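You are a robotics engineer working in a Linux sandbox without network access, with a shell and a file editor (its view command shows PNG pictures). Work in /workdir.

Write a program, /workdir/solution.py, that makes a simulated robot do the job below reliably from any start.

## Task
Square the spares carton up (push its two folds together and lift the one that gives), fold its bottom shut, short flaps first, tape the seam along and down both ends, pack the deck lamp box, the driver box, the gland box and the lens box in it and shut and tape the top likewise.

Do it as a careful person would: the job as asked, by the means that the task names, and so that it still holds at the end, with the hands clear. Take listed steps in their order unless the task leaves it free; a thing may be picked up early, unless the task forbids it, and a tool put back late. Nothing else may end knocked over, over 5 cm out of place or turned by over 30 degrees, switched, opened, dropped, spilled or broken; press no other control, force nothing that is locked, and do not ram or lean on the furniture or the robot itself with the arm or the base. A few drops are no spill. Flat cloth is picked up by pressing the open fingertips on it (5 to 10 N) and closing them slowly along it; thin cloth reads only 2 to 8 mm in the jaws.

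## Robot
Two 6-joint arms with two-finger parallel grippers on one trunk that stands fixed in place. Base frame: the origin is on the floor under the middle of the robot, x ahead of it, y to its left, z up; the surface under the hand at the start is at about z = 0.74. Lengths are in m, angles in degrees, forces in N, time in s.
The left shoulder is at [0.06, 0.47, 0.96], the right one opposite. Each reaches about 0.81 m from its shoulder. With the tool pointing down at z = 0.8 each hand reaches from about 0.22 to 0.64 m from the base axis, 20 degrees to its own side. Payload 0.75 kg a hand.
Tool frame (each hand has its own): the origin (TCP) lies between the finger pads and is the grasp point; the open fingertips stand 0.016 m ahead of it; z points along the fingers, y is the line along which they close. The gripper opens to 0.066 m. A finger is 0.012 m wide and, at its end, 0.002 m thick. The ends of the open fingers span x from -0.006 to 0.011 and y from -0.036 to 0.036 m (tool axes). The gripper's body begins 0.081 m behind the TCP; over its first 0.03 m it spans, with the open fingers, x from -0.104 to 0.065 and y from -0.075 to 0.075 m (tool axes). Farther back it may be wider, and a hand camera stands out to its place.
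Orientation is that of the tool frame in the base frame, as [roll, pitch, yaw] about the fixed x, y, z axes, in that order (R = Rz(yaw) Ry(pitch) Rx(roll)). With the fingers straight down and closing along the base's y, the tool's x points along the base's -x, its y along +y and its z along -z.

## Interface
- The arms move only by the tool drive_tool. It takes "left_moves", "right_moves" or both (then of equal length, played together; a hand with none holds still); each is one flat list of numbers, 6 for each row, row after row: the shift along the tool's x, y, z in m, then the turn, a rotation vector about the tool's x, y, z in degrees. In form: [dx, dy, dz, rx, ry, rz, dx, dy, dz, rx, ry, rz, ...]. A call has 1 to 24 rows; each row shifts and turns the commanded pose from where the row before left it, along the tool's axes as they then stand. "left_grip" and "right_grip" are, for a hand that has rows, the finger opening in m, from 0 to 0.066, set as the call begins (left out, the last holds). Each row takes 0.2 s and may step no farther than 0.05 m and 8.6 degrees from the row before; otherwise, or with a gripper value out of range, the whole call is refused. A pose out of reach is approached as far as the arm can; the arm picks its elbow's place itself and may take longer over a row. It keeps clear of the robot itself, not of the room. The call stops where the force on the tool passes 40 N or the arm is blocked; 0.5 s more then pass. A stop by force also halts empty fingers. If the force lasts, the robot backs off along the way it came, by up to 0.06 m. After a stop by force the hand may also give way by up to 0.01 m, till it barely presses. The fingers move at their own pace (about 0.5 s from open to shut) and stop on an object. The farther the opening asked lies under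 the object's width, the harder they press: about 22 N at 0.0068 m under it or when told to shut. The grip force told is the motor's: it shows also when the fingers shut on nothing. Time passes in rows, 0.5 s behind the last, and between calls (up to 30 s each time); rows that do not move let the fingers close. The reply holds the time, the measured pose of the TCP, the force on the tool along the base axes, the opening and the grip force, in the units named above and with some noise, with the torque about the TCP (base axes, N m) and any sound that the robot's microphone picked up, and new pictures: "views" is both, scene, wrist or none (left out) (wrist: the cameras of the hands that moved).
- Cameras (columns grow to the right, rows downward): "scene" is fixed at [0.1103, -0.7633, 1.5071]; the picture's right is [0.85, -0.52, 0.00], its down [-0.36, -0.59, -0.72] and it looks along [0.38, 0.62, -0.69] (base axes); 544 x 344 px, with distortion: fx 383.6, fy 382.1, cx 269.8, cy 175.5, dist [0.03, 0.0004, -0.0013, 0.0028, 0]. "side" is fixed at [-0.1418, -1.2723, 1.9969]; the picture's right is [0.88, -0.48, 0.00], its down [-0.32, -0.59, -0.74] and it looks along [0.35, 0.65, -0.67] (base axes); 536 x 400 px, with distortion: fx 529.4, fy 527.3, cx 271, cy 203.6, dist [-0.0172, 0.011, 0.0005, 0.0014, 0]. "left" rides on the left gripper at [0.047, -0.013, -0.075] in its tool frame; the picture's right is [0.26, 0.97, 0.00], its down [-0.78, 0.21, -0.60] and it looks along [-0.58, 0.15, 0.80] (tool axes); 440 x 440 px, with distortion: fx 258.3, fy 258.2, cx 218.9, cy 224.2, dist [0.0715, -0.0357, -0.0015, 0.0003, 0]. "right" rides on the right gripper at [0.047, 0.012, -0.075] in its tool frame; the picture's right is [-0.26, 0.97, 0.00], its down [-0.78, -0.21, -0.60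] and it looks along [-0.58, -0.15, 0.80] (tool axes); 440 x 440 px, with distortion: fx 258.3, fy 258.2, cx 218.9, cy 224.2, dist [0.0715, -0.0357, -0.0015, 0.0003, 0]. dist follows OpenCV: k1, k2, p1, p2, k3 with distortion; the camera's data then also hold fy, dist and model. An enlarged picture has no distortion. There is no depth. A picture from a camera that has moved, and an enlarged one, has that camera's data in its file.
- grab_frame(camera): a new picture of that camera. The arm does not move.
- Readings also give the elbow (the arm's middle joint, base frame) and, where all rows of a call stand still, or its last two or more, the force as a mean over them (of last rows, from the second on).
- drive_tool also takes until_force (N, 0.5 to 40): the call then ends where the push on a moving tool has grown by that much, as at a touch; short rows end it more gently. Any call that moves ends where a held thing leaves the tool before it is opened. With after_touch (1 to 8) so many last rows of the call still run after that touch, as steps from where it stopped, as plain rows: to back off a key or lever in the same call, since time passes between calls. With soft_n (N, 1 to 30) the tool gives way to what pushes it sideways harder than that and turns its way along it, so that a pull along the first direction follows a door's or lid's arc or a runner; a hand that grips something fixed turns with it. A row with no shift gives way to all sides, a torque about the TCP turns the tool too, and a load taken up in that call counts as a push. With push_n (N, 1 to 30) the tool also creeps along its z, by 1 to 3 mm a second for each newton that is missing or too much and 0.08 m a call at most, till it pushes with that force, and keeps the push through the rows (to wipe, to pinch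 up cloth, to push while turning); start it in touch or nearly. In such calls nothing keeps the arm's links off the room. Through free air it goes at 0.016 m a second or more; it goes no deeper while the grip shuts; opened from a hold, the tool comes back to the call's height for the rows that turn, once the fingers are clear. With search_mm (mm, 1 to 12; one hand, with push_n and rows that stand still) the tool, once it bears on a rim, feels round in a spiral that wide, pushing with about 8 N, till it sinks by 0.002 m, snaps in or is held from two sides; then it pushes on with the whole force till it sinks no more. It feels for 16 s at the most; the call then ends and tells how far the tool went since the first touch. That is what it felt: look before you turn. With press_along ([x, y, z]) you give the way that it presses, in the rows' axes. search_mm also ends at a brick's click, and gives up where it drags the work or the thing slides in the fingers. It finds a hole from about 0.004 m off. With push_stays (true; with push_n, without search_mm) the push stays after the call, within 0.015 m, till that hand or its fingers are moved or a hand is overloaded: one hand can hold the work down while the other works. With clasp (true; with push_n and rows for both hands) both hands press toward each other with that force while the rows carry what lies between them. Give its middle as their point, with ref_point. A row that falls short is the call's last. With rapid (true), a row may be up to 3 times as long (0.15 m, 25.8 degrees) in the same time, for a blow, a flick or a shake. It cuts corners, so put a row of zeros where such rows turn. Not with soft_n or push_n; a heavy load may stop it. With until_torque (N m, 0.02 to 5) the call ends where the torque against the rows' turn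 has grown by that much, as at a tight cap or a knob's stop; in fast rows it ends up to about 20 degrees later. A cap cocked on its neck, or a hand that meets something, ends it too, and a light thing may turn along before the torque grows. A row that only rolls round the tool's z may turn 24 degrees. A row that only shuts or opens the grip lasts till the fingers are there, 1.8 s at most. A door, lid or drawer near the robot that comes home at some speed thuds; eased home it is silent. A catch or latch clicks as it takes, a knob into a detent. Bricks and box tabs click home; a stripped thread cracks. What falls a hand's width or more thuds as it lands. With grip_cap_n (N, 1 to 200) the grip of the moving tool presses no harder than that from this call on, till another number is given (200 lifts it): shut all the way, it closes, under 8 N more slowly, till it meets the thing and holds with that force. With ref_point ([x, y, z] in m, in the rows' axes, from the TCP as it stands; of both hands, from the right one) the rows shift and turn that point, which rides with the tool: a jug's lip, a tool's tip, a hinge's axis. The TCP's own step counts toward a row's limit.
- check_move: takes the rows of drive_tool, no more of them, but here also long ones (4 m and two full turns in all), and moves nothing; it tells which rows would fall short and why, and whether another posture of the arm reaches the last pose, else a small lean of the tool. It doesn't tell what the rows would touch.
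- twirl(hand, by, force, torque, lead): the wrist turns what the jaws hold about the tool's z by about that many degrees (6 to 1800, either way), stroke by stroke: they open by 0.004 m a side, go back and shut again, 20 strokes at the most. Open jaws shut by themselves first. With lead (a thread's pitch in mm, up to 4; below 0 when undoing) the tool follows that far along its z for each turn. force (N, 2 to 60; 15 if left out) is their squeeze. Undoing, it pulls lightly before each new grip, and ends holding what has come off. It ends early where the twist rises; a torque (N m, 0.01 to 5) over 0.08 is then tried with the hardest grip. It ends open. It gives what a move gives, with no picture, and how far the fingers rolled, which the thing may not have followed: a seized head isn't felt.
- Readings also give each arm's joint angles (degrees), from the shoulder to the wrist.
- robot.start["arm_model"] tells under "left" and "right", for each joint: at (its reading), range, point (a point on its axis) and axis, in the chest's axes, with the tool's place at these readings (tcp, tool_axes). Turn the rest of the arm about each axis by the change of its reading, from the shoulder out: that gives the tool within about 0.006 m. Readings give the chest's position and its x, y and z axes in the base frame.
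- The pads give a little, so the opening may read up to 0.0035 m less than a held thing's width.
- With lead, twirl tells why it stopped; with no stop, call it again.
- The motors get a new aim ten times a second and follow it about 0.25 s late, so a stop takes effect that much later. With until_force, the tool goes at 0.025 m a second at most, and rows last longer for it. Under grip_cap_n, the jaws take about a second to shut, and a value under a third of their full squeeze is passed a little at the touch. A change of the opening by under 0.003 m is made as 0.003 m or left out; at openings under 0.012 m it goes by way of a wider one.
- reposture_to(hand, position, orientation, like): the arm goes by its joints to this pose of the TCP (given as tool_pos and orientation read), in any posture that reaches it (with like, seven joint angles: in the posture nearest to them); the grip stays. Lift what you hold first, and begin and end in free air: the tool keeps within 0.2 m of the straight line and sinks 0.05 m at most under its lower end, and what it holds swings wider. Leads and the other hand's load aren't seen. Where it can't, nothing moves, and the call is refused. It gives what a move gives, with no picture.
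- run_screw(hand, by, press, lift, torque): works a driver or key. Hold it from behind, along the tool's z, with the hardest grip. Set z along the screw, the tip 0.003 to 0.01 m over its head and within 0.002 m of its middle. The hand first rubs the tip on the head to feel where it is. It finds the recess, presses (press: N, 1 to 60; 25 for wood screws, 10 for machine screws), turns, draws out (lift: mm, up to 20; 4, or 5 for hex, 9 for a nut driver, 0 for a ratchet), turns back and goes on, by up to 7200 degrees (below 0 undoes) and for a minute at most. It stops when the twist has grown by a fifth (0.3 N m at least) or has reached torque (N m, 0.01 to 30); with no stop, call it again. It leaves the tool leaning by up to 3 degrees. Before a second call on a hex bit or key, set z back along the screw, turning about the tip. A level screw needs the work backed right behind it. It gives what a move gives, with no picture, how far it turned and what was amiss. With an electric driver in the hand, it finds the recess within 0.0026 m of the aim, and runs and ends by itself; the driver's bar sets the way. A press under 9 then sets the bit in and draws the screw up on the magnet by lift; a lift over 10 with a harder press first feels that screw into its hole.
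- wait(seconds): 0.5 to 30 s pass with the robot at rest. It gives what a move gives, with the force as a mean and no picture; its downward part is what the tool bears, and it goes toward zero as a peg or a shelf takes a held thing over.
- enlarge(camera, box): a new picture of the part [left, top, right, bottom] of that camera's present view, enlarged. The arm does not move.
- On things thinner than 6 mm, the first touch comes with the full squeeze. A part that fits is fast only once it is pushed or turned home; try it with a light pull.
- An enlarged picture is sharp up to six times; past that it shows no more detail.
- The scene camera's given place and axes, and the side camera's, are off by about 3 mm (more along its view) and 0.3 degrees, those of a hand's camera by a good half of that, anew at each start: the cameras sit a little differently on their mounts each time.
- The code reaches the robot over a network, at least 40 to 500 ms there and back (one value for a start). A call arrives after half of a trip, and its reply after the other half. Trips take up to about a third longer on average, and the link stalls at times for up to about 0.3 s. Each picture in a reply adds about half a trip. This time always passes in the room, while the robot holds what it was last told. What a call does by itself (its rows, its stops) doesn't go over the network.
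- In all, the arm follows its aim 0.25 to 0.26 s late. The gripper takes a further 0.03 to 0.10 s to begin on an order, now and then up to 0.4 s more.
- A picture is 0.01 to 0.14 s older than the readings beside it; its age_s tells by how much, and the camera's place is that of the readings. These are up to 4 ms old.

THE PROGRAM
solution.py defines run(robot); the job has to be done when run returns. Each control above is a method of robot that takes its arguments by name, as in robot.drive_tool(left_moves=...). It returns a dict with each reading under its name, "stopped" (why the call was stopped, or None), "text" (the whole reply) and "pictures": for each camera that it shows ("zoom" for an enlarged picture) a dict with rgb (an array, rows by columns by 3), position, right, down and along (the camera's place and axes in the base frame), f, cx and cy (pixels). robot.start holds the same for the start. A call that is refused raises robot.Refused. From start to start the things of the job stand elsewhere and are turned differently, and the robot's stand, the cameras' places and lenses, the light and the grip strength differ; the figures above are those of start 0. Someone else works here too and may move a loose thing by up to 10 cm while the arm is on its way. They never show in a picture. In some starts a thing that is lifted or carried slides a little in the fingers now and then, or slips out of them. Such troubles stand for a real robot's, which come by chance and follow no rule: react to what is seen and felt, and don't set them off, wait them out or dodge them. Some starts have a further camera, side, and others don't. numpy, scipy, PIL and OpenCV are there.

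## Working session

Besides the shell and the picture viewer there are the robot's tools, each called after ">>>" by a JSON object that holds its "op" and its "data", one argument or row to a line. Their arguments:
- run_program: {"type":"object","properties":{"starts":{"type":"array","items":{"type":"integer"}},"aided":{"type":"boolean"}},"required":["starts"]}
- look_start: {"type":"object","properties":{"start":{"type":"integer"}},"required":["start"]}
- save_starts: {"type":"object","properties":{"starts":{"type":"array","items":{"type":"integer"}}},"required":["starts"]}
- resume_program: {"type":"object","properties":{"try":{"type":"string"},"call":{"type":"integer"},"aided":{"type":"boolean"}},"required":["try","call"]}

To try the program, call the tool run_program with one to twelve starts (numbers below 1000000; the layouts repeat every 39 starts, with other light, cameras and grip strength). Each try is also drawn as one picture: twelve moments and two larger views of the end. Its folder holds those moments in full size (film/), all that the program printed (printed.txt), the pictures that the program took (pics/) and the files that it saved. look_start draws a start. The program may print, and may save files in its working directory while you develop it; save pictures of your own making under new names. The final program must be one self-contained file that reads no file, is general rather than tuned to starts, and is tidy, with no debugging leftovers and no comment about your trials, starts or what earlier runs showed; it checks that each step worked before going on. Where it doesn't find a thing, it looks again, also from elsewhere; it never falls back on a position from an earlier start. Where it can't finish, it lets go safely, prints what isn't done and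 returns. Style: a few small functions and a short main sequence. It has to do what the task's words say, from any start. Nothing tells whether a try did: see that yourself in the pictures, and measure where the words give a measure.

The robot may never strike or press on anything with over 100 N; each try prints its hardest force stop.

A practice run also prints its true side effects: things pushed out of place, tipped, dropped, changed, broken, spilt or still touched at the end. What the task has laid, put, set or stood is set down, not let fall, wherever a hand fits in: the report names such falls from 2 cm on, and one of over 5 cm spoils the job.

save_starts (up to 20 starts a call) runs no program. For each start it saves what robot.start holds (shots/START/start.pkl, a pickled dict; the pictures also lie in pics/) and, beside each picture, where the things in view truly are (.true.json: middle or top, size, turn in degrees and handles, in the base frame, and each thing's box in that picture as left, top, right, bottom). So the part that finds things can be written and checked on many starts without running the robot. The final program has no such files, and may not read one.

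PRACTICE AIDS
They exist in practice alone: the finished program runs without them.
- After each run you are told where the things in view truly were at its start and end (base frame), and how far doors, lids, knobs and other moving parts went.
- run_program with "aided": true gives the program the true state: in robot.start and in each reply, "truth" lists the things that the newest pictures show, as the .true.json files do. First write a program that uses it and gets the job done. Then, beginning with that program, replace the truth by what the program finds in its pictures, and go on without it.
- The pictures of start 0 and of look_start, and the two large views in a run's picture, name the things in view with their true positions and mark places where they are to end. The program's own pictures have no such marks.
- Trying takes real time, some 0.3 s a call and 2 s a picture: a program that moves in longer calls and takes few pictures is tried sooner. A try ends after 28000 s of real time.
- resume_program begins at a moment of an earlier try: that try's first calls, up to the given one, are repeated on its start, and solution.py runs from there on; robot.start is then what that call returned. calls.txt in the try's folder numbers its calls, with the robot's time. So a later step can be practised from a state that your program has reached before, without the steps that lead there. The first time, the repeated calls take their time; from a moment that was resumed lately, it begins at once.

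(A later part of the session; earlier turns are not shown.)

View /workdir/pics/t.png

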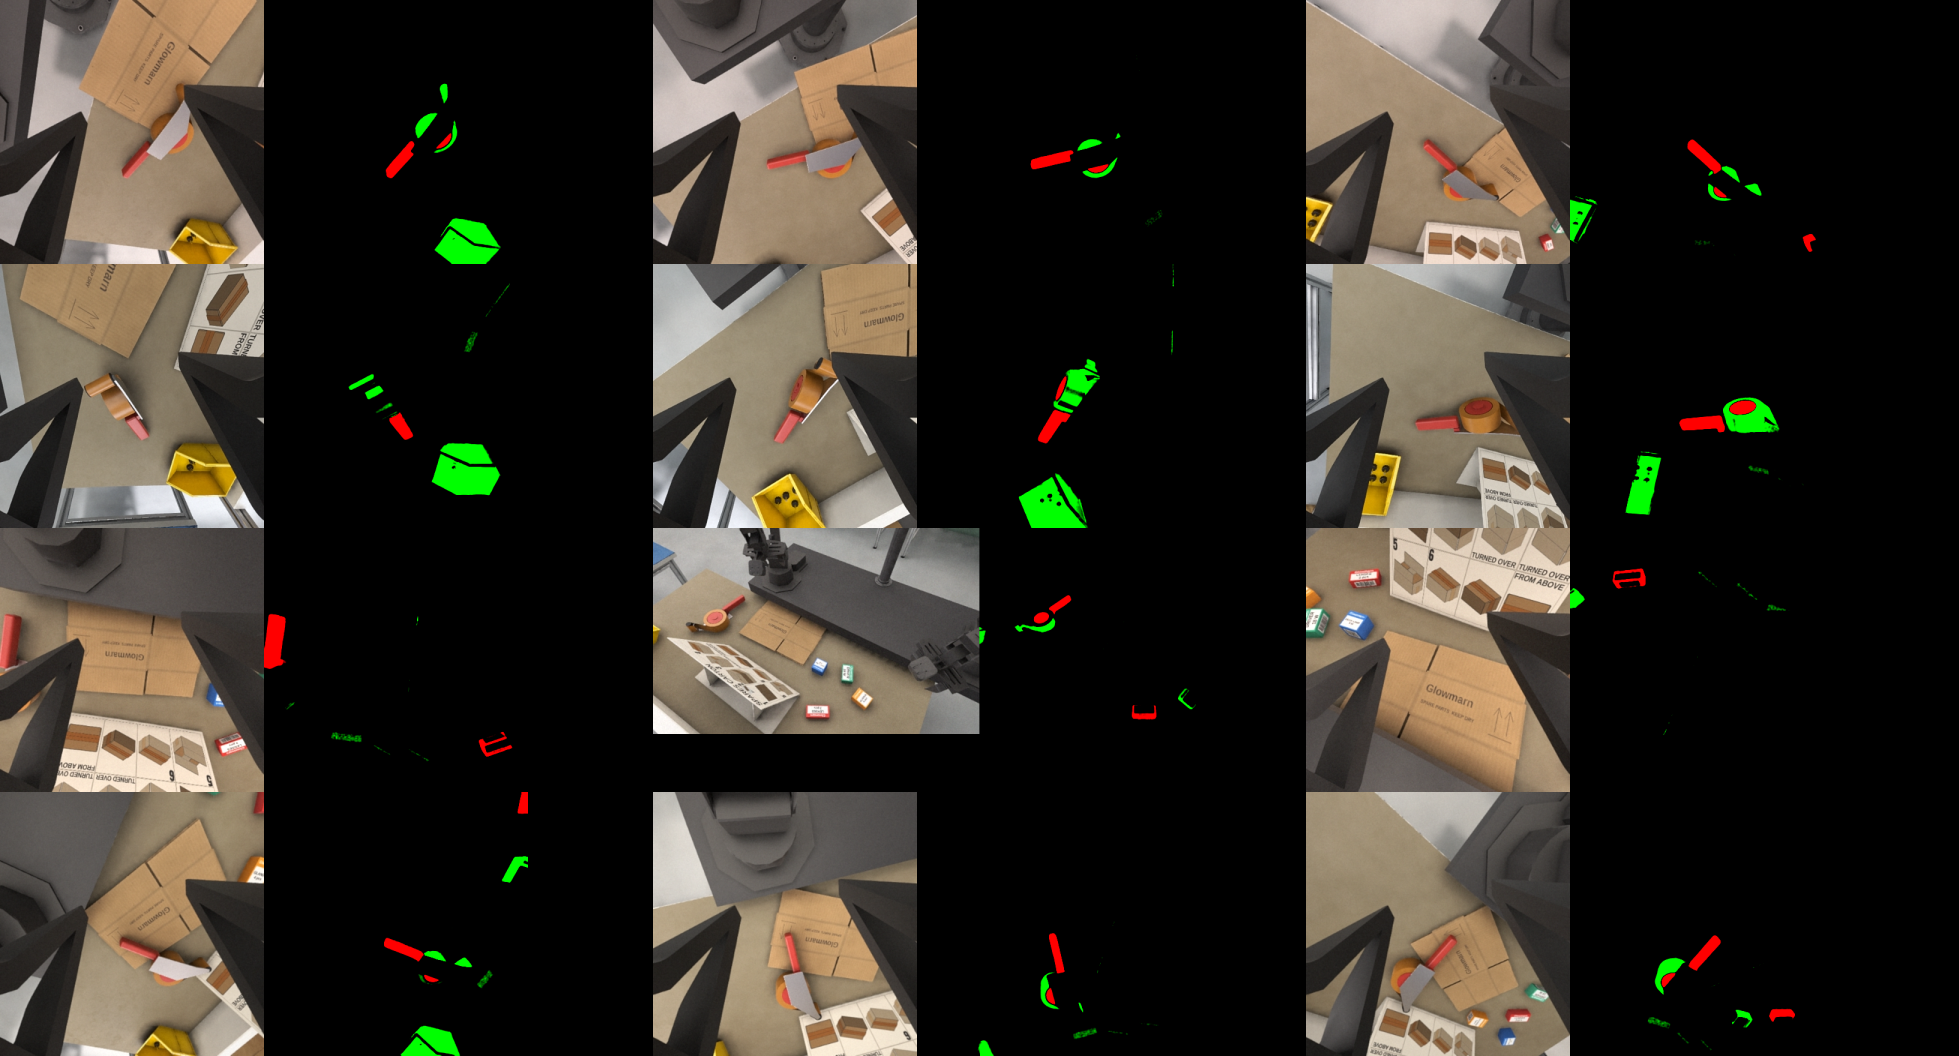

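```bash
cd /workdir/dev; wc -l *.py; cat core.py
```

```text
   112 aid.py
    99 aid_072.py
   138 base.py
    22 body.py
   113 chk.py
   396 core.py
   377 core_074.py
   395 core_076.py
   396 core_078.py
    88 dbg.py
   289 find.py
   202 find_074.py
   225 find_076.py
   245 find_078.py
    25 fit.py
    12 grid.py
   163 job.py
   121 job_074.py
   140 job_076.py
   148 job_078.py
    67 kin.py
    27 lab.py
    30 lay.py
     6 looks.py
    30 main.py
   442 old_steps.py
   165 sight.py
   497 steps.py
   343 steps_070.py
   397 steps_072.py
   403 steps_074.py
   433 steps_076.py
   449 steps_078.py
   141 survey.py
    61 things.py
    61 things_078.py
    22 vis.py
  7280 total
import copy
import itertools
from contextlib import suppress
from functools import partial

import cv2
import numpy as np
from scipy import ndimage
from scipy.optimize import least_squares
from scipy.spatial.transform import Rotation

HANDS = ("left", "right")
TABLE = 0.74
OPEN = 0.066
TIP = 0.016


class Failed(Exception):
    """A step could not be done."""


# ---------------------------------------------------------------- geometry

def vec(*values):
    return np.array(values, float)


X, Y, Z = np.eye(3)


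def sin(angle):
    return np.sin(np.radians(angle))


def cos(angle):
    return np.cos(np.radians(angle))


def wrap(angle, period=360):
    return (angle + period / 2) % period - period / 2


def norm(v):
    return float(np.linalg.norm(v))


def unit(v):
    return v / norm(v)


def heading(angle):
    return vec(cos(angle), sin(angle), 0)


def azimuth(v):
    return float(np.degrees(np.arctan2(v[1], v[0])))


def spin(rotvec):
    """Rotation matrix of a rotation vector in degrees."""
    return cv2.Rodrigues(np.radians(np.asarray(rotvec, float)))[0]


def turn_of(matrix):
    return np.degrees(Rotation.from_matrix(matrix).as_rotvec())


def aim(az, el, roll=0):
    """Tool axes for fingers that point along azimuth az, el below the horizon."""
    return spin(Z * az) @ spin(Y * (90 + el)) @ spin(Z * roll)


def tips(point, axes):
    """Tool pose that has the middle of the fingertips at the point."""
    return point - TIP * axes[:, 2], axes


def moved(pose, shift):
    return pose[0] + shift, pose[1]


def up(pose, height):
    return moved(pose, Z * height)


def steps_between(a, b, step, turn):
    return int(max(norm(b[0] - a[0]) / step, norm(turn_of(a[1].T @ b[1])) / turn)) + 1


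def blend(a, b, count):
    turn = turn_of(a[1].T @ b[1])
    return [(a[0] + (b[0] - a[0]) * i / count, a[1] @ spin(turn * i / count))
            for i in range(1, count + 1)]


# -------------------------------------------------------------- kinematics

SHOULDER = {"left": vec(0.06, 0.47, 0.96), "right": vec(0.06, -0.47, 0.96)}
MIRROR = {"left": -1, "right": 1}
UPPER_ARM, FOREARM, HAND = vec(0.05955, 0, 0.3), 0.3, 0.1997
JOINT_LOW = vec(-175, -104, 2, -175, -105, -175)
JOINT_HIGH = vec(175, 70, 178, 175, 126, 175)
REACH, BODY_EDGE = 0.598, vec(0.18, 0.83)
HAND_CORNERS = np.array(list(itertools.product((-0.025, 0.045), (-0.062, 0.062), (-0.075, -0.05, -0.025))))
SAG = vec(0, 0.205, 0.12, 0.9, 0.4, 0.9)
PLAY = vec(0.17, 0.24, 0.14, 0.18, 0.27, 0.18)
PLAY_PER_LOAD = vec(0, 0.125, 0.07, 0, 0, 0)


def chain(hand, q):
    """Elbow, wrist and tool positions and the axes of forearm, wrist and tool."""
    side = MIRROR[hand]
    upper = spin(Z * side * q[0]) @ spin(Y * q[1])
    fore = upper @ spin(Y * q[2])
    rolled = fore @ spin(Z * side * q[3])
    tool = rolled @ spin(Y * q[4]) @ spin(Z * side * q[5])
    elbow = SHOULDER[hand] + upper @ UPPER_ARM
    wrist = elbow + fore[:, 2] * FOREARM
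    return elbow, wrist, wrist + tool[:, 2] * HAND, fore, rolled, tool


def forward(hand, q):
    parts = chain(hand, q)
    return parts[2], parts[5]


def stretch(hand, pose):
    return norm(pose[0] - pose[1][:, 2] * HAND - SHOULDER[hand])


def postures(hand, pose):
    """The two sets of joint angles that reach a pose, or none."""
    side, upper, span = MIRROR[hand], norm(UPPER_ARM), stretch(hand, pose)
    if not 0.15 < span < REACH:
        return []
    d = pose[0] - pose[1][:, 2] * HAND - SHOULDER[hand]
    crank = np.arctan2(UPPER_ARM[0], UPPER_ARM[2])
    lift = np.arccos((upper ** 2 + span ** 2 - FOREARM ** 2) / (2 * upper * span))
    bend = np.arccos((span ** 2 - upper ** 2 - FOREARM ** 2) / (2 * upper * FOREARM))
    q1, q2, q3 = np.degrees([np.arctan2(d[1], d[0]),
                             np.arctan2(np.hypot(d[0], d[1]), d[2]) - lift - crank, bend + crank])
    m = (spin(Z * q1) @ spin(Y * (q2 + q3))).T @ pose[1]
    q4, q5, q6 = np.degrees([np.arctan2(m[1, 2], m[0, 2]), np.arccos(np.clip(m[2, 2], -1, 1)),
                             np.arctan2(m[2, 1], -m[2, 0])])
    return [vec(side * q1, q2, q3, side * q4, q5, side * q6),
            vec(side * q1, q2, q3, side * wrap(q4 + 180), -q5, side * wrap(q6 + 180))]


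def nearest_posture(hand, pose, last):
    options = [last + wrap(q - last) for q in postures(hand, pose)]
    return min(options, key=lambda q: np.abs(q - last).sum()) if options else None


def leeway(hand, poses, q):
    """Degrees that the joints keep from their ends, and from a flip, along the poses."""
    least = min((q - JOINT_LOW).min(), (JOINT_HIGH - q).min())
    for a, b in zip(poses, poses[1:]):
        for pose in blend(a, b, steps_between(a, b, 0.02, 4)):
            last, q = q, nearest_posture(hand, pose, q)
            if q is None:
                return -360
            least = min(least, (q - JOINT_LOW).min(), (JOINT_HIGH - q).min(), 30 - np.abs(q - last).max())
    return least


def best_posture(hand, poses):
    """Leeway and joint angles at the first pose from which the others follow best."""
    options = [(leeway(hand, poses, q), q) for q in postures(hand, poses[0])]
    return max(options, default=(-360, None), key=lambda o: min(o[0], 15) - 0.01 * np.abs(o[1][[3, 5]]).sum())


def within_reach(hand, poses):
    """Whether the arm can follow the poses, with its hand clear of the robot's own front edge."""
    corners = np.concatenate([point + HAND_CORNERS @ axes.T for point, axes in poses])
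    return (max(stretch(hand, pose) for pose in poses) < REACH - 0.008 and best_posture(hand, poses)[0] > 4
            and np.hypot(*np.maximum(corners[:, ::2] - BODY_EDGE, 0).T).min() > 0.02)


def gravity(hand, q, load):
    """Torque of the arm's weight and its load (kg, place in the tool) about each joint."""
    elbow, wrist, point, fore, rolled, tool = chain(hand, q)
    side, root = MIRROR[hand], SHOULDER[hand]
    masses = [((root + elbow) / 2, 0.8, 2), ((elbow + wrist) / 2, 0.6, 3),
              (wrist + 0.075 * tool[:, 2], 0.9, 6), (point + tool @ load[1], load[0], 6)]
    axes = [(root, Z), (root, fore[:, 1]), (elbow, fore[:, 1]), (wrist, side * fore[:, 2]),
            (wrist, rolled[:, 1]), (wrist, side * tool[:, 2])]
    return vec(*[sum(9.81 * mass * (axis[1] * (at - on)[0] - axis[0] * (at - on)[1])
                     for at, mass, joints in masses if j < joints) for j, (on, axis) in enumerate(axes)])


# ------------------------------------------------------------------ motion

NO_LOAD = (0.0, vec(0, 0, 0))
HOME = {"left": (vec(0.33, 0.28, 1.0), aim(-40, 80)), "right": (vec(0.33, -0.36, 1.0), aim(20, 80))}


class Arm:
    """Where an arm is meant to be, and the command that gets it there despite sag and friction."""

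    def __init__(self, hand, reading):
        self.hand, self.errors = hand, np.zeros(12)
        self.load, self.taken_from = NO_LOAD, None
        self.reset(reading)

    def reset(self, reading):
        """Start anew from the readings; the command is only a guess until the next move by the joints."""
        self.q, self.way, self.sure = joints_in(reading, self.hand) + self.errors[:6], np.zeros(6), False
        self.sent = self.command(self.truly(reading), self.q)

    def truly(self, reading):
        return corrected(self.hand, joints_in(reading, self.hand), self.errors, pose_in(reading, self.hand))

    def command(self, pose, q=None):
        q = nearest_posture(self.hand, pose, self.q) if q is None else q
        if q is None:
            raise Failed(f"a place is out of the {self.hand} arm's reach")
        self.way = np.clip(self.way + (q - self.q) / 0.06, -1, 1)
        self.goal, self.q = pose, q
        torque = gravity(self.hand, q, self.load)
        lead = self.way * (PLAY + PLAY_PER_LOAD * np.abs(torque)) - SAG * torque
        return moved(forward(self.hand, q + lead - self.errors[:6]), -self.errors[6:9])

    def row_to(self, pose):
        point, axes = self.sent
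        self.sent = pose
        return [float(v) for v in (*(axes.T @ (pose[0] - point)), *turn_of(axes.T @ pose[1]))]


def pose_in(reading, hand):
    return (vec(*reading[hand + "_tool_pos"]),
            Rotation.from_euler("xyz", reading[hand + "_orientation"], degrees=True).as_matrix())


def joints_in(reading, hand):
    return np.delete(reading[hand + "_joint angles"], 2)


def corrected(hand, q, errors, pose):
    """Where something on the hand truly is, given the errors of the joints' zeros and of the arm's place."""
    read, true = forward(hand, q), forward(hand, q + errors[:6])
    turn = true[1] @ read[1].T
    return true[0] + errors[6:9] + turn @ (pose[0] - read[0]), turn @ pose[1]


class Rig:
    """Both arms, moved through poses in the base frame."""

    def __init__(self, robot):
        self.robot, self.reading, self.heard = robot, robot.start, ""
        self.arms = {hand: Arm(hand, robot.start) for hand in HANDS}

    def call(self, name, **arguments):
        self.reading = getattr(self.robot, name)(**arguments)
        self.heard += "".join(line for line in self.reading["text"].splitlines() if "heard" in line)
        return self.reading

    def goal(self, hand):
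        return self.arms[hand].goal

    def at(self, hand):
        return self.arms[hand].truly(self.reading)

    def force(self, hand):
        return vec(*self.reading[hand + "_ft_force"])

    def width(self, hand):
        return self.reading[hand + "_width"]

    def holds(self, hand):
        return self.arms[hand].taken_from is not None and self.width(hand) > 0.015

    def release(self, hand, width=OPEN):
        self.arms[hand].load, self.arms[hand].taken_from = NO_LOAD, None
        with suppress(Failed):
            self.grip(**{hand: width})

    def check(self, *hands):
        """Fail if the last call didn't run to its end; the hands then start anew from where they are."""
        if self.reading["stopped"] or "out of reach" in self.reading["text"]:
            for hand in HANDS if self.reading["stopped"] else hands:
                self.arms[hand].reset(self.reading)
            raise Failed(f"a move was cut short ({self.reading['stopped'] or 'out of reach'})")

    def rows_to(self, commands):
        count = max(steps_between(self.arms[hand].sent, pose, 0.049, 8.5) for hand, pose in commands.items())
        legs = {hand: blend(self.arms[hand].sent, pose, count) for hand, pose in commands.items()}
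        return [{hand: self.arms[hand].row_to(leg[i]) for hand, leg in legs.items()} for i in range(count)]

    def play(self, rows, **extra):
        for i in range(0, len(rows), 24):
            self.call("drive_tool", **{hand + "_moves": [v for row in rows[i:i + 24] for v in row[hand]]
                                       for hand in rows[0]}, **extra)
            self.check(*rows[0])

    def move(self, step=0.04, turn=7.5, rest=0, grips=None, squeeze=None, **paths):
        """Take the named hands through their poses together."""
        paths, rows = {hand: path if isinstance(path, list) else [path] for hand, path in paths.items()}, []
        for hand, path in paths.items():
            if leeway(hand, [self.goal(hand)] + path, self.arms[hand].q) == -360:
                raise Failed(f"a place is out of the {hand} arm's reach")
        for i in range(max(map(len, paths.values()))):
            ends = {hand: path[min(i, len(path) - 1)] for hand, path in paths.items()}
            count = max(steps_between(self.goal(hand), end, step, turn) for hand, end in ends.items())
            for poses in zip(*[blend(self.goal(hand), end, count) for hand, end in ends.items()]):
                rows += self.rows_to({hand: self.arms[hand].command(pose) for hand, pose in zip(ends, poses)})
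        self.play(rows + [{hand: [0.0] * 6 for hand in paths}] * rest, **({"grip_cap_n": squeeze} if squeeze else {}),
                  **{hand + "_grip": width for hand, width in (grips or {}).items()})

    def shift(self, step=0.04, **shifts):
        self.move(step=step, **{hand: moved(self.goal(hand), by) for hand, by in shifts.items()})

    def grip(self, squeeze=200, **widths):
        self.move(rest=2 if squeeze == 200 else 6, grips=widths, squeeze=squeeze, **{hand: self.goal(hand) for hand in widths})

    def settle(self, tolerance=0.002, **poses):
        """Take out what the readings still show between the hands and these poses."""
        for _ in range(2):
            errors = {hand: pose[0] - self.at(hand)[0] for hand, pose in poses.items()}
            errors = {hand: np.clip(e, -0.015, 0.015) for hand, e in errors.items() if norm(e) > tolerance}
            if errors:
                self.shift(**errors)

    def strain(self, hand):
        """How hard the hand bears down, by its force or by how far it is held up; 1 is a firm touch."""
        return vec(self.force(hand)[2] / 8, (self.at(hand)[0][2] - self.goal(hand)[0][2]) / 0.005)

    def bear(self, **paths):
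        """Take the hands through their poses, as much higher or lower as makes them bear on what is there."""
        self.move(step=0.012, **{hand: up(path[0], 0.009) for hand, path in paths.items()})
        lifts, free = dict.fromkeys(paths, 0.0065), {hand: self.strain(hand) for hand in paths}
        for poses in zip(*paths.values()):
            while True:
                self.move(step=0.02, turn=4, **{hand: up(pose, lifts[hand]) for hand, pose in zip(paths, poses)})
                strains = {hand: (self.strain(hand) - free[hand]).max() for hand in paths}
                light = [hand for hand in paths if strains[hand] < 1 and lifts[hand] > -0.016]
                lifts = {hand: lift + (-0.0025 if hand in light else 0.0025 * (strains[hand] > 2.2)) for hand, lift in lifts.items()}
                if not light:
                    break

    def push_along(self, **paths):
        """Take the hands through their poses against a resistance, leading them by as much as they lag."""
        leads = dict.fromkeys(paths, 0.0)
        for i in range(1, len(paths["right"])):
            ways = {hand: unit(path[i][0] - path[i - 1][0]) for hand, path in paths.items()}
            for _ in range(3):
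                self.move(step=0.012, turn=4, **{hand: moved(paths[hand][i], leads[hand] * way) for hand, way in ways.items()})
                lags = {hand: (paths[hand][i][0] - self.at(hand)[0]) @ way for hand, way in ways.items()}
                lags = {hand: lag if norm(self.force(hand)) < 19 else min(lag, 0) for hand, lag in lags.items()}
                leads = {hand: np.clip(leads[hand] + np.clip(lag, -0.004, 0.008), 0, 0.035) for hand, lag in lags.items()}
                if max(lags.values()) < 0.004:
                    break

    def swing(self, hand, q):
        """Go by the joints to these angles; in halves where the way is too curved."""
        ahead = copy.copy(self.arms[hand])
        ahead.sent = ahead.command(forward(hand, q), q)
        angles = Rotation.from_matrix(ahead.sent[1]).as_euler("xyz", degrees=True)
        try:
            self.call("reposture_to", hand=hand, position=ahead.sent[0].tolist(),
                      orientation=angles.tolist(), like=np.insert(q, 2, 0).tolist())
        except self.robot.Refused:
            if np.abs(q - self.arms[hand].q).max() < 20:
                raise Failed(f"the {hand} arm can't get to a place") from None
            self.swing(hand, (q + self.arms[hand].q) / 2)
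            return self.swing(hand, q)
        ahead.sure, self.arms[hand] = True, ahead
        self.check(hand)

    def reposture(self, hand, *poses):
        """Go by the joints to the first pose, in the posture that suits the others."""
        q = best_posture(hand, poses)[1]
        if q is None:
            raise Failed(f"a place is out of the {hand} arm's reach")
        self.swing(hand, q)

    def travel(self, **paths):
        """Take the hands through free air to their first poses, ready to follow the others."""
        straight = {hand: path[0] for hand, path in paths.items() if self.arms[hand].sure
                    and leeway(hand, [self.goal(hand), *path], self.arms[hand].q) > min(8, best_posture(hand, path)[0] - 1)}
        for hand in paths:
            if hand not in straight:
                self.reposture(hand, *paths[hand])
        if straight:
            self.move(**straight)

    def go_home(self, *hands):
        for hand in hands:
            self.travel(**{hand: [HOME[hand]]})

    def look(self, camera):
        """A new picture, with its camera where it truly is."""
        view = View(self.robot.grab_frame(camera=camera)["pictures"][camera])
        if camera in HANDS:
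            view.mount(camera, joints_in(self.reading, camera))
            view.correct(self.arms[camera].errors)
        return view
```

```bash
cd /workdir/dev; cat sight.py survey.py
```

```text
# ------------------------------------------------------------------- sight

SPANS = (40, 28, 18, 12, 8, 5, 4)


class View:
    """A picture, its camera, and how far off that camera may be from where it is said to be."""

    def __init__(self, picture):
        self.eye = vec(*picture["position"])
        self.axes = np.column_stack([picture[key] for key in ("right", "down", "along")])
        self.lens = np.array([[picture["f"], 0, picture["cx"]],
                              [0, picture.get("fy", picture["f"]), picture["cy"]], [0, 0, 1]])
        self.dist = vec(*picture.get("dist", [0] * 5))
        self.hand, self.doubt, self.off = None, np.repeat((0.4, 0.003), 3), np.zeros(6)
        self.rgb = cv2.GaussianBlur(picture["rgb"].astype(np.float32), (0, 0), 0.8) + 2
        red, green, blue = np.log(self.rgb).transpose(2, 0, 1)
        self.tint, self.hue = red - blue, red - 2 * green + blue

    def mount(self, hand, q):
        self.hand, self.q, self.read = hand, q, (self.eye, self.axes)

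    def correct(self, errors):
        eye, self.axes = corrected(self.hand, self.q, errors, self.read)
        self.eye, self.off = eye + self.axes @ errors[9:], np.zeros(6)

    def camera(self, off=None):
        off = self.off if off is None else off
        return self.eye + off[3:], spin(off[:3]) @ self.axes

    def pixels(self, points):
        eye, axes = self.camera()
        local = (points - eye) @ axes
        x, y = np.moveaxis(local[..., :2] / np.maximum(local[..., 2:], 1e-3), -1, 0)
        k1, k2, p1, p2, _ = self.dist
        r2 = np.minimum(x * x + y * y, 1.8)
        gain = 1 + k1 * r2 + k2 * r2 * r2
        return (self.lens[0, 2] + self.lens[0, 0] * (x * gain + 2 * p1 * x * y + p2 * (r2 + 2 * x * x)),
                self.lens[1, 2] + self.lens[1, 1] * (y * gain + 2 * p2 * x * y + p1 * (r2 + 2 * y * y)))

    def sample(self, image, points):
        """The image's values where the points appear; NaN outside it."""
        columns, rows = self.pixels(points)
        return ndimage.map_coordinates(image, [rows, columns], order=1, cval=np.nan)

    def hide(self, panels):
        """Black out what these panels cover."""
        cover = np.zeros(self.tint.shape, np.uint8)
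        cv2.fillConvexPoly(cover, cv2.convexHull(np.column_stack(self.pixels(panels.reshape(-1, 3))).astype(np.int32)), 1)
        self.rgb[cover > 0], self.tint[cover > 0], self.hue[cover > 0] = 2, 0, 0

    def card(self):
        """1 on card or tape, 0 on other things, NaN on the dark robot."""
        bright = self.rgb[..., 0] > 90
        counts, levels = np.histogram(self.tint[bright], 60, (0.2, 0.8))
        counts = ndimage.gaussian_filter1d(counts.astype(float), 2)
        level = levels[24 + np.argmax(np.sqrt(counts[24:]) * (1 + np.sqrt(counts[:36])) ** 0.3)]
        share = np.clip((self.tint - level) / 0.2 + 1.1, 0, 1) * (np.abs(self.hue + 0.1) < 0.3)
        return self.unless_robot(share)

    def unless_robot(self, image):
        light, grey = self.rgb.max(2), np.hypot(self.tint, self.hue)
        robot = (light < 45) & (grey < 0.6) | (light < 85) & (grey < 0.25)
        return np.where(ndimage.binary_dilation(ndimage.binary_opening(robot, iterations=3), iterations=2), np.nan, image)

    def colour(self, tint, hue, least):
        """1 where the picture has more than the least share of this colour."""
        share = (self.tint * tint + self.hue * hue - 1.5 * np.abs(self.tint * hue - self.hue * tint)) / (tint ** 2 + hue ** 2)
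        return np.clip((share - least) / 0.15, 0, 1) * (self.rgb.max(2) > 35)

    def thing(self, near, browner=0.5):
        """1 on what is unlike the table around the place, unless it is just somewhat browner, as card is."""
        ring = vec(*near[:2], TABLE) + [radius * heading(az) for radius in (0.07, 0.1, 0.13) for az in range(0, 360, 10)]
        layers = (self.tint, self.hue, np.log(self.rgb.max(2)))
        table = np.array([self.sample(layer, ring) for layer in layers]).T
        table = table[(np.abs(table[:, :2] - (0.3, -0.1)) < 0.17).all(1)]
        if len(table) < 6:
            return np.zeros_like(self.tint)
        tint, hue, light = (layer - level for layer, level in zip(layers, np.median(table, 0)))
        unlike = np.max([tint / browner, -tint / 0.16, np.abs(hue) / 0.22, light / 0.35], 0)
        return self.unless_robot(np.clip(2 * unlike - 1.5, 0, 1))


def panel(corner, one, other):
    return np.array([corner, corner + one, corner + one + other, corner + other])


def block(middle, axes, size):
    """The six faces of a cuboid."""
    e = (axes * size).T
    return np.array([panel(middle - e.sum(0) / 2 + far * e[i], e[i - 1], e[i - 2])
                     for i in range(3) for far in (0, 1)])


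def drum(middle, axes, radius, length):
    """A cylinder about the third axis."""
    return np.concatenate([block(middle, axes @ spin(Z * angle), (2 * radius, 0.398 * radius, length))
                           for angle in np.arange(0, 180, 22.5)])


def hits(panels, eye, rays):
    """For each ray the multiple of it at which it first meets a panel; infinite if it meets none."""
    one, other = panels[:, 1] - panels[:, 0], panels[:, 3] - panels[:, 0]
    inverse = np.linalg.inv(np.stack([one, other, np.cross(one, other)], -1))
    start, along = np.einsum("fij,fj->fi", inverse, eye - panels[:, 0]), np.einsum("fij,nj->nfi", inverse, rays)
    far = -start[:, 2] / np.where(along[..., 2] == 0, 1e-12, along[..., 2])
    at = start[:, :2] + far[..., None] * along[..., :2]
    return np.where((far > 0) & (np.abs(at - 0.5) <= 0.5).all(-1), far, np.inf).min(1)


def edge_points(panels, count=14):
    edges = np.roll(panels, -1, 1) - panels
    points = panels[:, :, None] + edges[:, :, None] * ((np.arange(count) + 0.5) / count)[:, None]
    return points.reshape(-1, 3), np.repeat(edges.reshape(-1, 3), count, 0)


def match_outline(view, image, panels, span):
    """Where the thing's outline lies in the image, searched within span pixels of the model's."""
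    eye, axes = view.camera()
    points, edges = edge_points(panels)
    rays, across = points - eye, np.cross(points - eye, edges)
    length = np.linalg.norm(across, axis=1) / np.linalg.norm(rays, axis=1)
    across /= (length * view.lens[0, 0] + 1e-12)[:, None]
    ahead, behind = (np.isfinite(hits(panels, eye, rays + k * across)) for k in (1, -1))
    index = np.flatnonzero(ahead != behind)
    across = across[index] * np.where(behind[index], 1, -1)[:, None]
    steps = np.arange(-span - 4, span + 5)
    values = view.sample(image, points[index, None] + across[:, None] * steps[:, None])
    windows = np.lib.stride_tricks.sliding_window_view(values, 9, axis=1)
    contrast = np.nan_to_num(windows @ vec(1, 1, 1, 1, 0, -1, -1, -1, -1) / 4)
    best = np.argmax(contrast - 0.3 * np.abs(steps[4:-4]) / span, 1)
    rows = np.arange(len(index))
    found, in_sight = contrast[rows, best] > 0.55, np.isfinite(windows[:, span]).all(1)
    offset = np.nan_to_num(steps[4 + best] + windows[rows, best, 2:7].sum(1) - 2.5)
    normals = np.cross(rays[index] + across * offset[:, None], edges[index])
    normals /= np.linalg.norm(normals, axis=1, keepdims=True)
    weight = length[index] / np.linalg.norm(rays[index], axis=1)
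    good = found & in_sight & (np.abs(offset) < 2.2)
    return index[found], normals[found] @ axes, np.sqrt(weight[found]), weight[good].sum(), weight[in_sight].sum()


def fit(views, images, model, guess, spread, spans=SPANS):
    """Model values, refined with the cameras, whose outline fits the images; and the share of it that does."""
    count, doubts = len(guess), np.concatenate([spread] + [view.doubt for view in views])
    x = np.concatenate([np.zeros(count)] + [view.off / view.doubt for view in views])
    for span in spans:
        panels = model(guess + x[:count] * spread)
        matches = [match_outline(view, image, panels, span) for view, image in zip(views, images)]

        def misfit(x):
            points, parts = edge_points(model(guess + x[:count] * spread))[0], [x]
            for view, off, (index, normals, weight, _, _) in zip(views, (x * doubts)[count:].reshape(-1, 6), matches):
                eye, axes = view.camera(off)
                local = (points[index] - eye) @ axes
                error = view.lens[0, 0] * (local * normals).sum(1) / np.linalg.norm(local, axis=1)
                parts.append(0.8 * weight * error / (1 + (4 * error / span) ** 2) ** 0.25)
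            return np.concatenate(parts)

        x = least_squares(misfit, x, method="lm", max_nfev=5 * (len(x) + 1), diff_step=None).x
        for view, off in zip(views, (x * doubts)[count:].reshape(-1, 6)):
            view.off = off
    good, in_sight = np.sum([match[3:] for match in matches], 0)
    return guess + x[:count] * spread, good / (in_sight + 0.2)


# ------------------------------------------------------------------ survey

LONG, SHORT, TALL, FLAP = 0.22, 0.15, 0.102, 0.076
ERROR_SIZES = vec(0.9, 0.6, 0.6, 2.7, 2.7, 2.7, 0.005, 0.005, 0.003, 0.0018, 0.0018, 0.0018)


def flat_model(place):
    """The flat carton; its place is that of the middle of its lower long wall."""
    middle, f, u = vec(*place[:2], TABLE), heading(place[2]), heading(place[2] + 90)
    return np.array([panel(middle - half * f + start * u + low * Z, 2 * half * f, length * u + rise * Z)
                     for half, start, low, length, rise in (
                         (0.127, -0.108, 0.002, 0.216, 0), (0.123, -0.036, 0.0105, 0.142, -0.005),
                         (0.127, -0.258, 0.011, 0.216, 0.002), (0.123, -0.256, 0.006, 0.142, -0.005),
                         (0.05, -0.261, 0.007, 0.372, -0.003))])


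def flat_middle(place):
    return vec(*place[:2], TABLE) - 0.075 * heading(place[2] + 90)


def plan(views, images, height, cell, low=(0.05, -0.9), high=(0.8, 0.45)):
    """The images as seen from above on a level, and the places of the cells."""
    places = np.stack(np.meshgrid(*[np.arange(a, b, cell) for a, b in zip(low, high)], TABLE + height), -1)[:, :, 0]
    values = np.array([view.sample(image, places) for view, image in zip(views, images)])
    known = np.isfinite(values).sum(0)
    return np.where(known, np.nansum(values, 0) / np.maximum(known, 1), np.nan), places


def find_patch(seen, places, size, yaws):
    """Middle and turn of the rectangle that best fits what is seen from above."""
    cell = places[0, 1, 0] - places[0, 0, 0]
    half = int(0.8 * max(size) / cell)
    x, y = np.meshgrid(*[np.arange(-half, half + 1) * cell] * 2)
    best = (-np.inf,)
    for yaw in yaws:
        beyond = np.maximum(np.abs(x * cos(yaw) + y * sin(yaw)) - size[0] / 2,
                            np.abs(y * cos(yaw) - x * sin(yaw)) - size[1] / 2)
        kernel = (beyond < 0) * 2.0 - (beyond < 0.2 * min(size))
        score = cv2.filter2D(np.nan_to_num(seen - 0.5), -1, kernel / (beyond < 0).sum())
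        best = max(best, (score.max(), *places.reshape(-1, 3)[score.argmax()][:2], yaw))
    return vec(*best[1:])


def spot_flat(views):
    rough = find_patch(*plan(views, [view.card() for view in views], 0.01, 0.01), (0.25, 0.37), range(-48, 60, 6))
    return rough + 0.075 * heading(rough[2] + 90)


def viewing_pose(hand, target, az, el, roll, distance):
    """Tool pose from which the hand's camera sees the target, above the fingers, from that direction."""
    sight = vec(-0.7, -0.15 * MIRROR[hand], 0.7)
    axes = aim(az, el, roll) @ spin(unit(np.cross(sight, Z)) * np.degrees(np.arccos(unit(sight)[2])))
    return target - axes @ (unit(sight) * distance + vec(0.047, 0.012 * MIRROR[hand], -0.075)), axes


def nearest_viewing_pose(hand, target, az, el, distance):
    """The pose with the most similar view that the arm reaches with ease."""
    def reached(change):
        pose = viewing_pose(hand, target, az + change[0], el + change[1], 0, distance + change[2] / 400)
        return pose if stretch(hand, pose) < REACH - 0.015 and best_posture(hand, [pose])[0] > 5 else None

    changes = sorted(itertools.product(range(-60, 61, 10), range(-24, 13, 6), range(-16, 81, 16)), key=norm)
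    for pose in filter(None, map(reached, changes)):
        return pose
    raise Failed(f"a place is out of the {hand} camera's sight")


def viewpoints(hand, target, count):
    """Poses in free air that see the target with the wrist in the most different postures."""
    options = []
    for turn, el, roll, distance in itertools.product((-50, -25, 0, 25, 50), (42, 58, 75), range(-135, 225, 45),
                                                      (0.36, 0.44, 0.52)):
        pose = viewing_pose(hand, target, azimuth(target - SHOULDER[hand]) + turn, el, roll, distance)
        wrist = pose[0] - HAND * pose[1][:, 2]
        room, q = best_posture(hand, [pose])
        if room > 10 and abs(q[4]) > 20 and min(pose[0][2] + 0.06, wrist[2]) > 0.99 and 0.22 < pose[0][0] < 0.47 > wrist[0]:
            options.append((np.r_[q, distance * 500, el], pose))
    chosen = [min(options, key=lambda o: o[0][6] - o[0][7])]
    while len(chosen) < count:
        chosen.append(max(options, key=lambda o: min(norm((o[0] - c[0])[3:6] * (1, 1.5, 0.7)) for c in chosen)
                          - 0.6 * o[0][6] + o[0][7]))
    return [pose for _, pose in sorted(chosen, key=lambda o: o[0][5])]


def arm_errors(views, place):
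    """Errors of both arms, and the flat carton's place, that make the views fitted to it agree."""
    middle, sizes = flat_middle(place), np.concatenate([ERROR_SIZES, ERROR_SIZES, (0.05, 0.05, 10)])
    seen = [view.camera() for view in views]

    def misfit(x):
        values, parts = x * sizes, [x]
        for view, (eye, axes) in zip(views, seen):
            view.correct(values[:12] if view.hand == "left" else values[12:24])
            turn = view.axes @ axes.T
            error = np.concatenate([turn_of(turn @ spin(-Z * values[26])) / 0.6,
                                    (view.eye + turn @ (middle - eye) - flat_middle(place + values[24:])) / 0.0015])
            parts.append(error / (1 + error @ error / 12) ** 0.25)
        return np.concatenate(parts)

    x = least_squares(misfit, np.zeros(27)).x
    agreeing = np.linalg.norm(misfit(x)[27:].reshape(-1, 6), axis=1) < 5
    return (x * sizes)[:12], (x * sizes)[12:24], place + (x * sizes)[24:], agreeing


def loose_fit(view, place):
    """Fit a view of an uncalibrated hand to the flat carton."""
    view.doubt, image, tries = np.repeat((4, 0.02), 3), view.card(), []
    for guess in (place, spot_flat([view])):
        eye, axes = view.camera(np.zeros(6))
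        turn = spin(Z * (place[2] - guess[2]))
        shift = flat_middle(place) + turn @ (eye - flat_middle(guess)) - eye
        view.off = np.concatenate([turn_of(turn), shift])
        tries.append((fit([view], [image], flat_model, place, np.full(3, 1e-6))[1] - 0.01 * len(tries), view.off))
    quality, view.off = max(tries, key=lambda t: t[0])
    view.doubt = np.repeat((0.5, 0.002), 3)
    return quality


def calibrate(rig):
    """Find the flat carton and, from pictures of it, how far the arms truly are from their readings."""
    for hand in HANDS:
        rig.reposture(hand, HOME[hand])
    for _ in range(3):
        rig.reposture("right", viewing_pose("right", vec(0.38, -0.28, TABLE), 20, 66, 0, 0.47))
        views = [rig.look("right"), rig.look("scene")]
        place, views = spot_flat(views), []
        for hand in ("right", "left"):
            for pose in viewpoints(hand, flat_middle(place), 6):
                rig.reposture(hand, pose)
                views.append(rig.look(hand))
            rig.reposture(hand, HOME[hand])
        good = [view for view in views if loose_fit(view, place) > 0.85]
        *errors, place, agreeing = arm_errors(good, place)
        if all(sum(view.hand == hand for view in itertools.compress(good, agreeing)) >= 4 for hand in HANDS):
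            for hand, values in zip(HANDS, errors):
                rig.arms[hand].errors = values
                rig.arms[hand].reset(rig.reading)
            return place
    raise Failed("the flat carton wasn't found")
```

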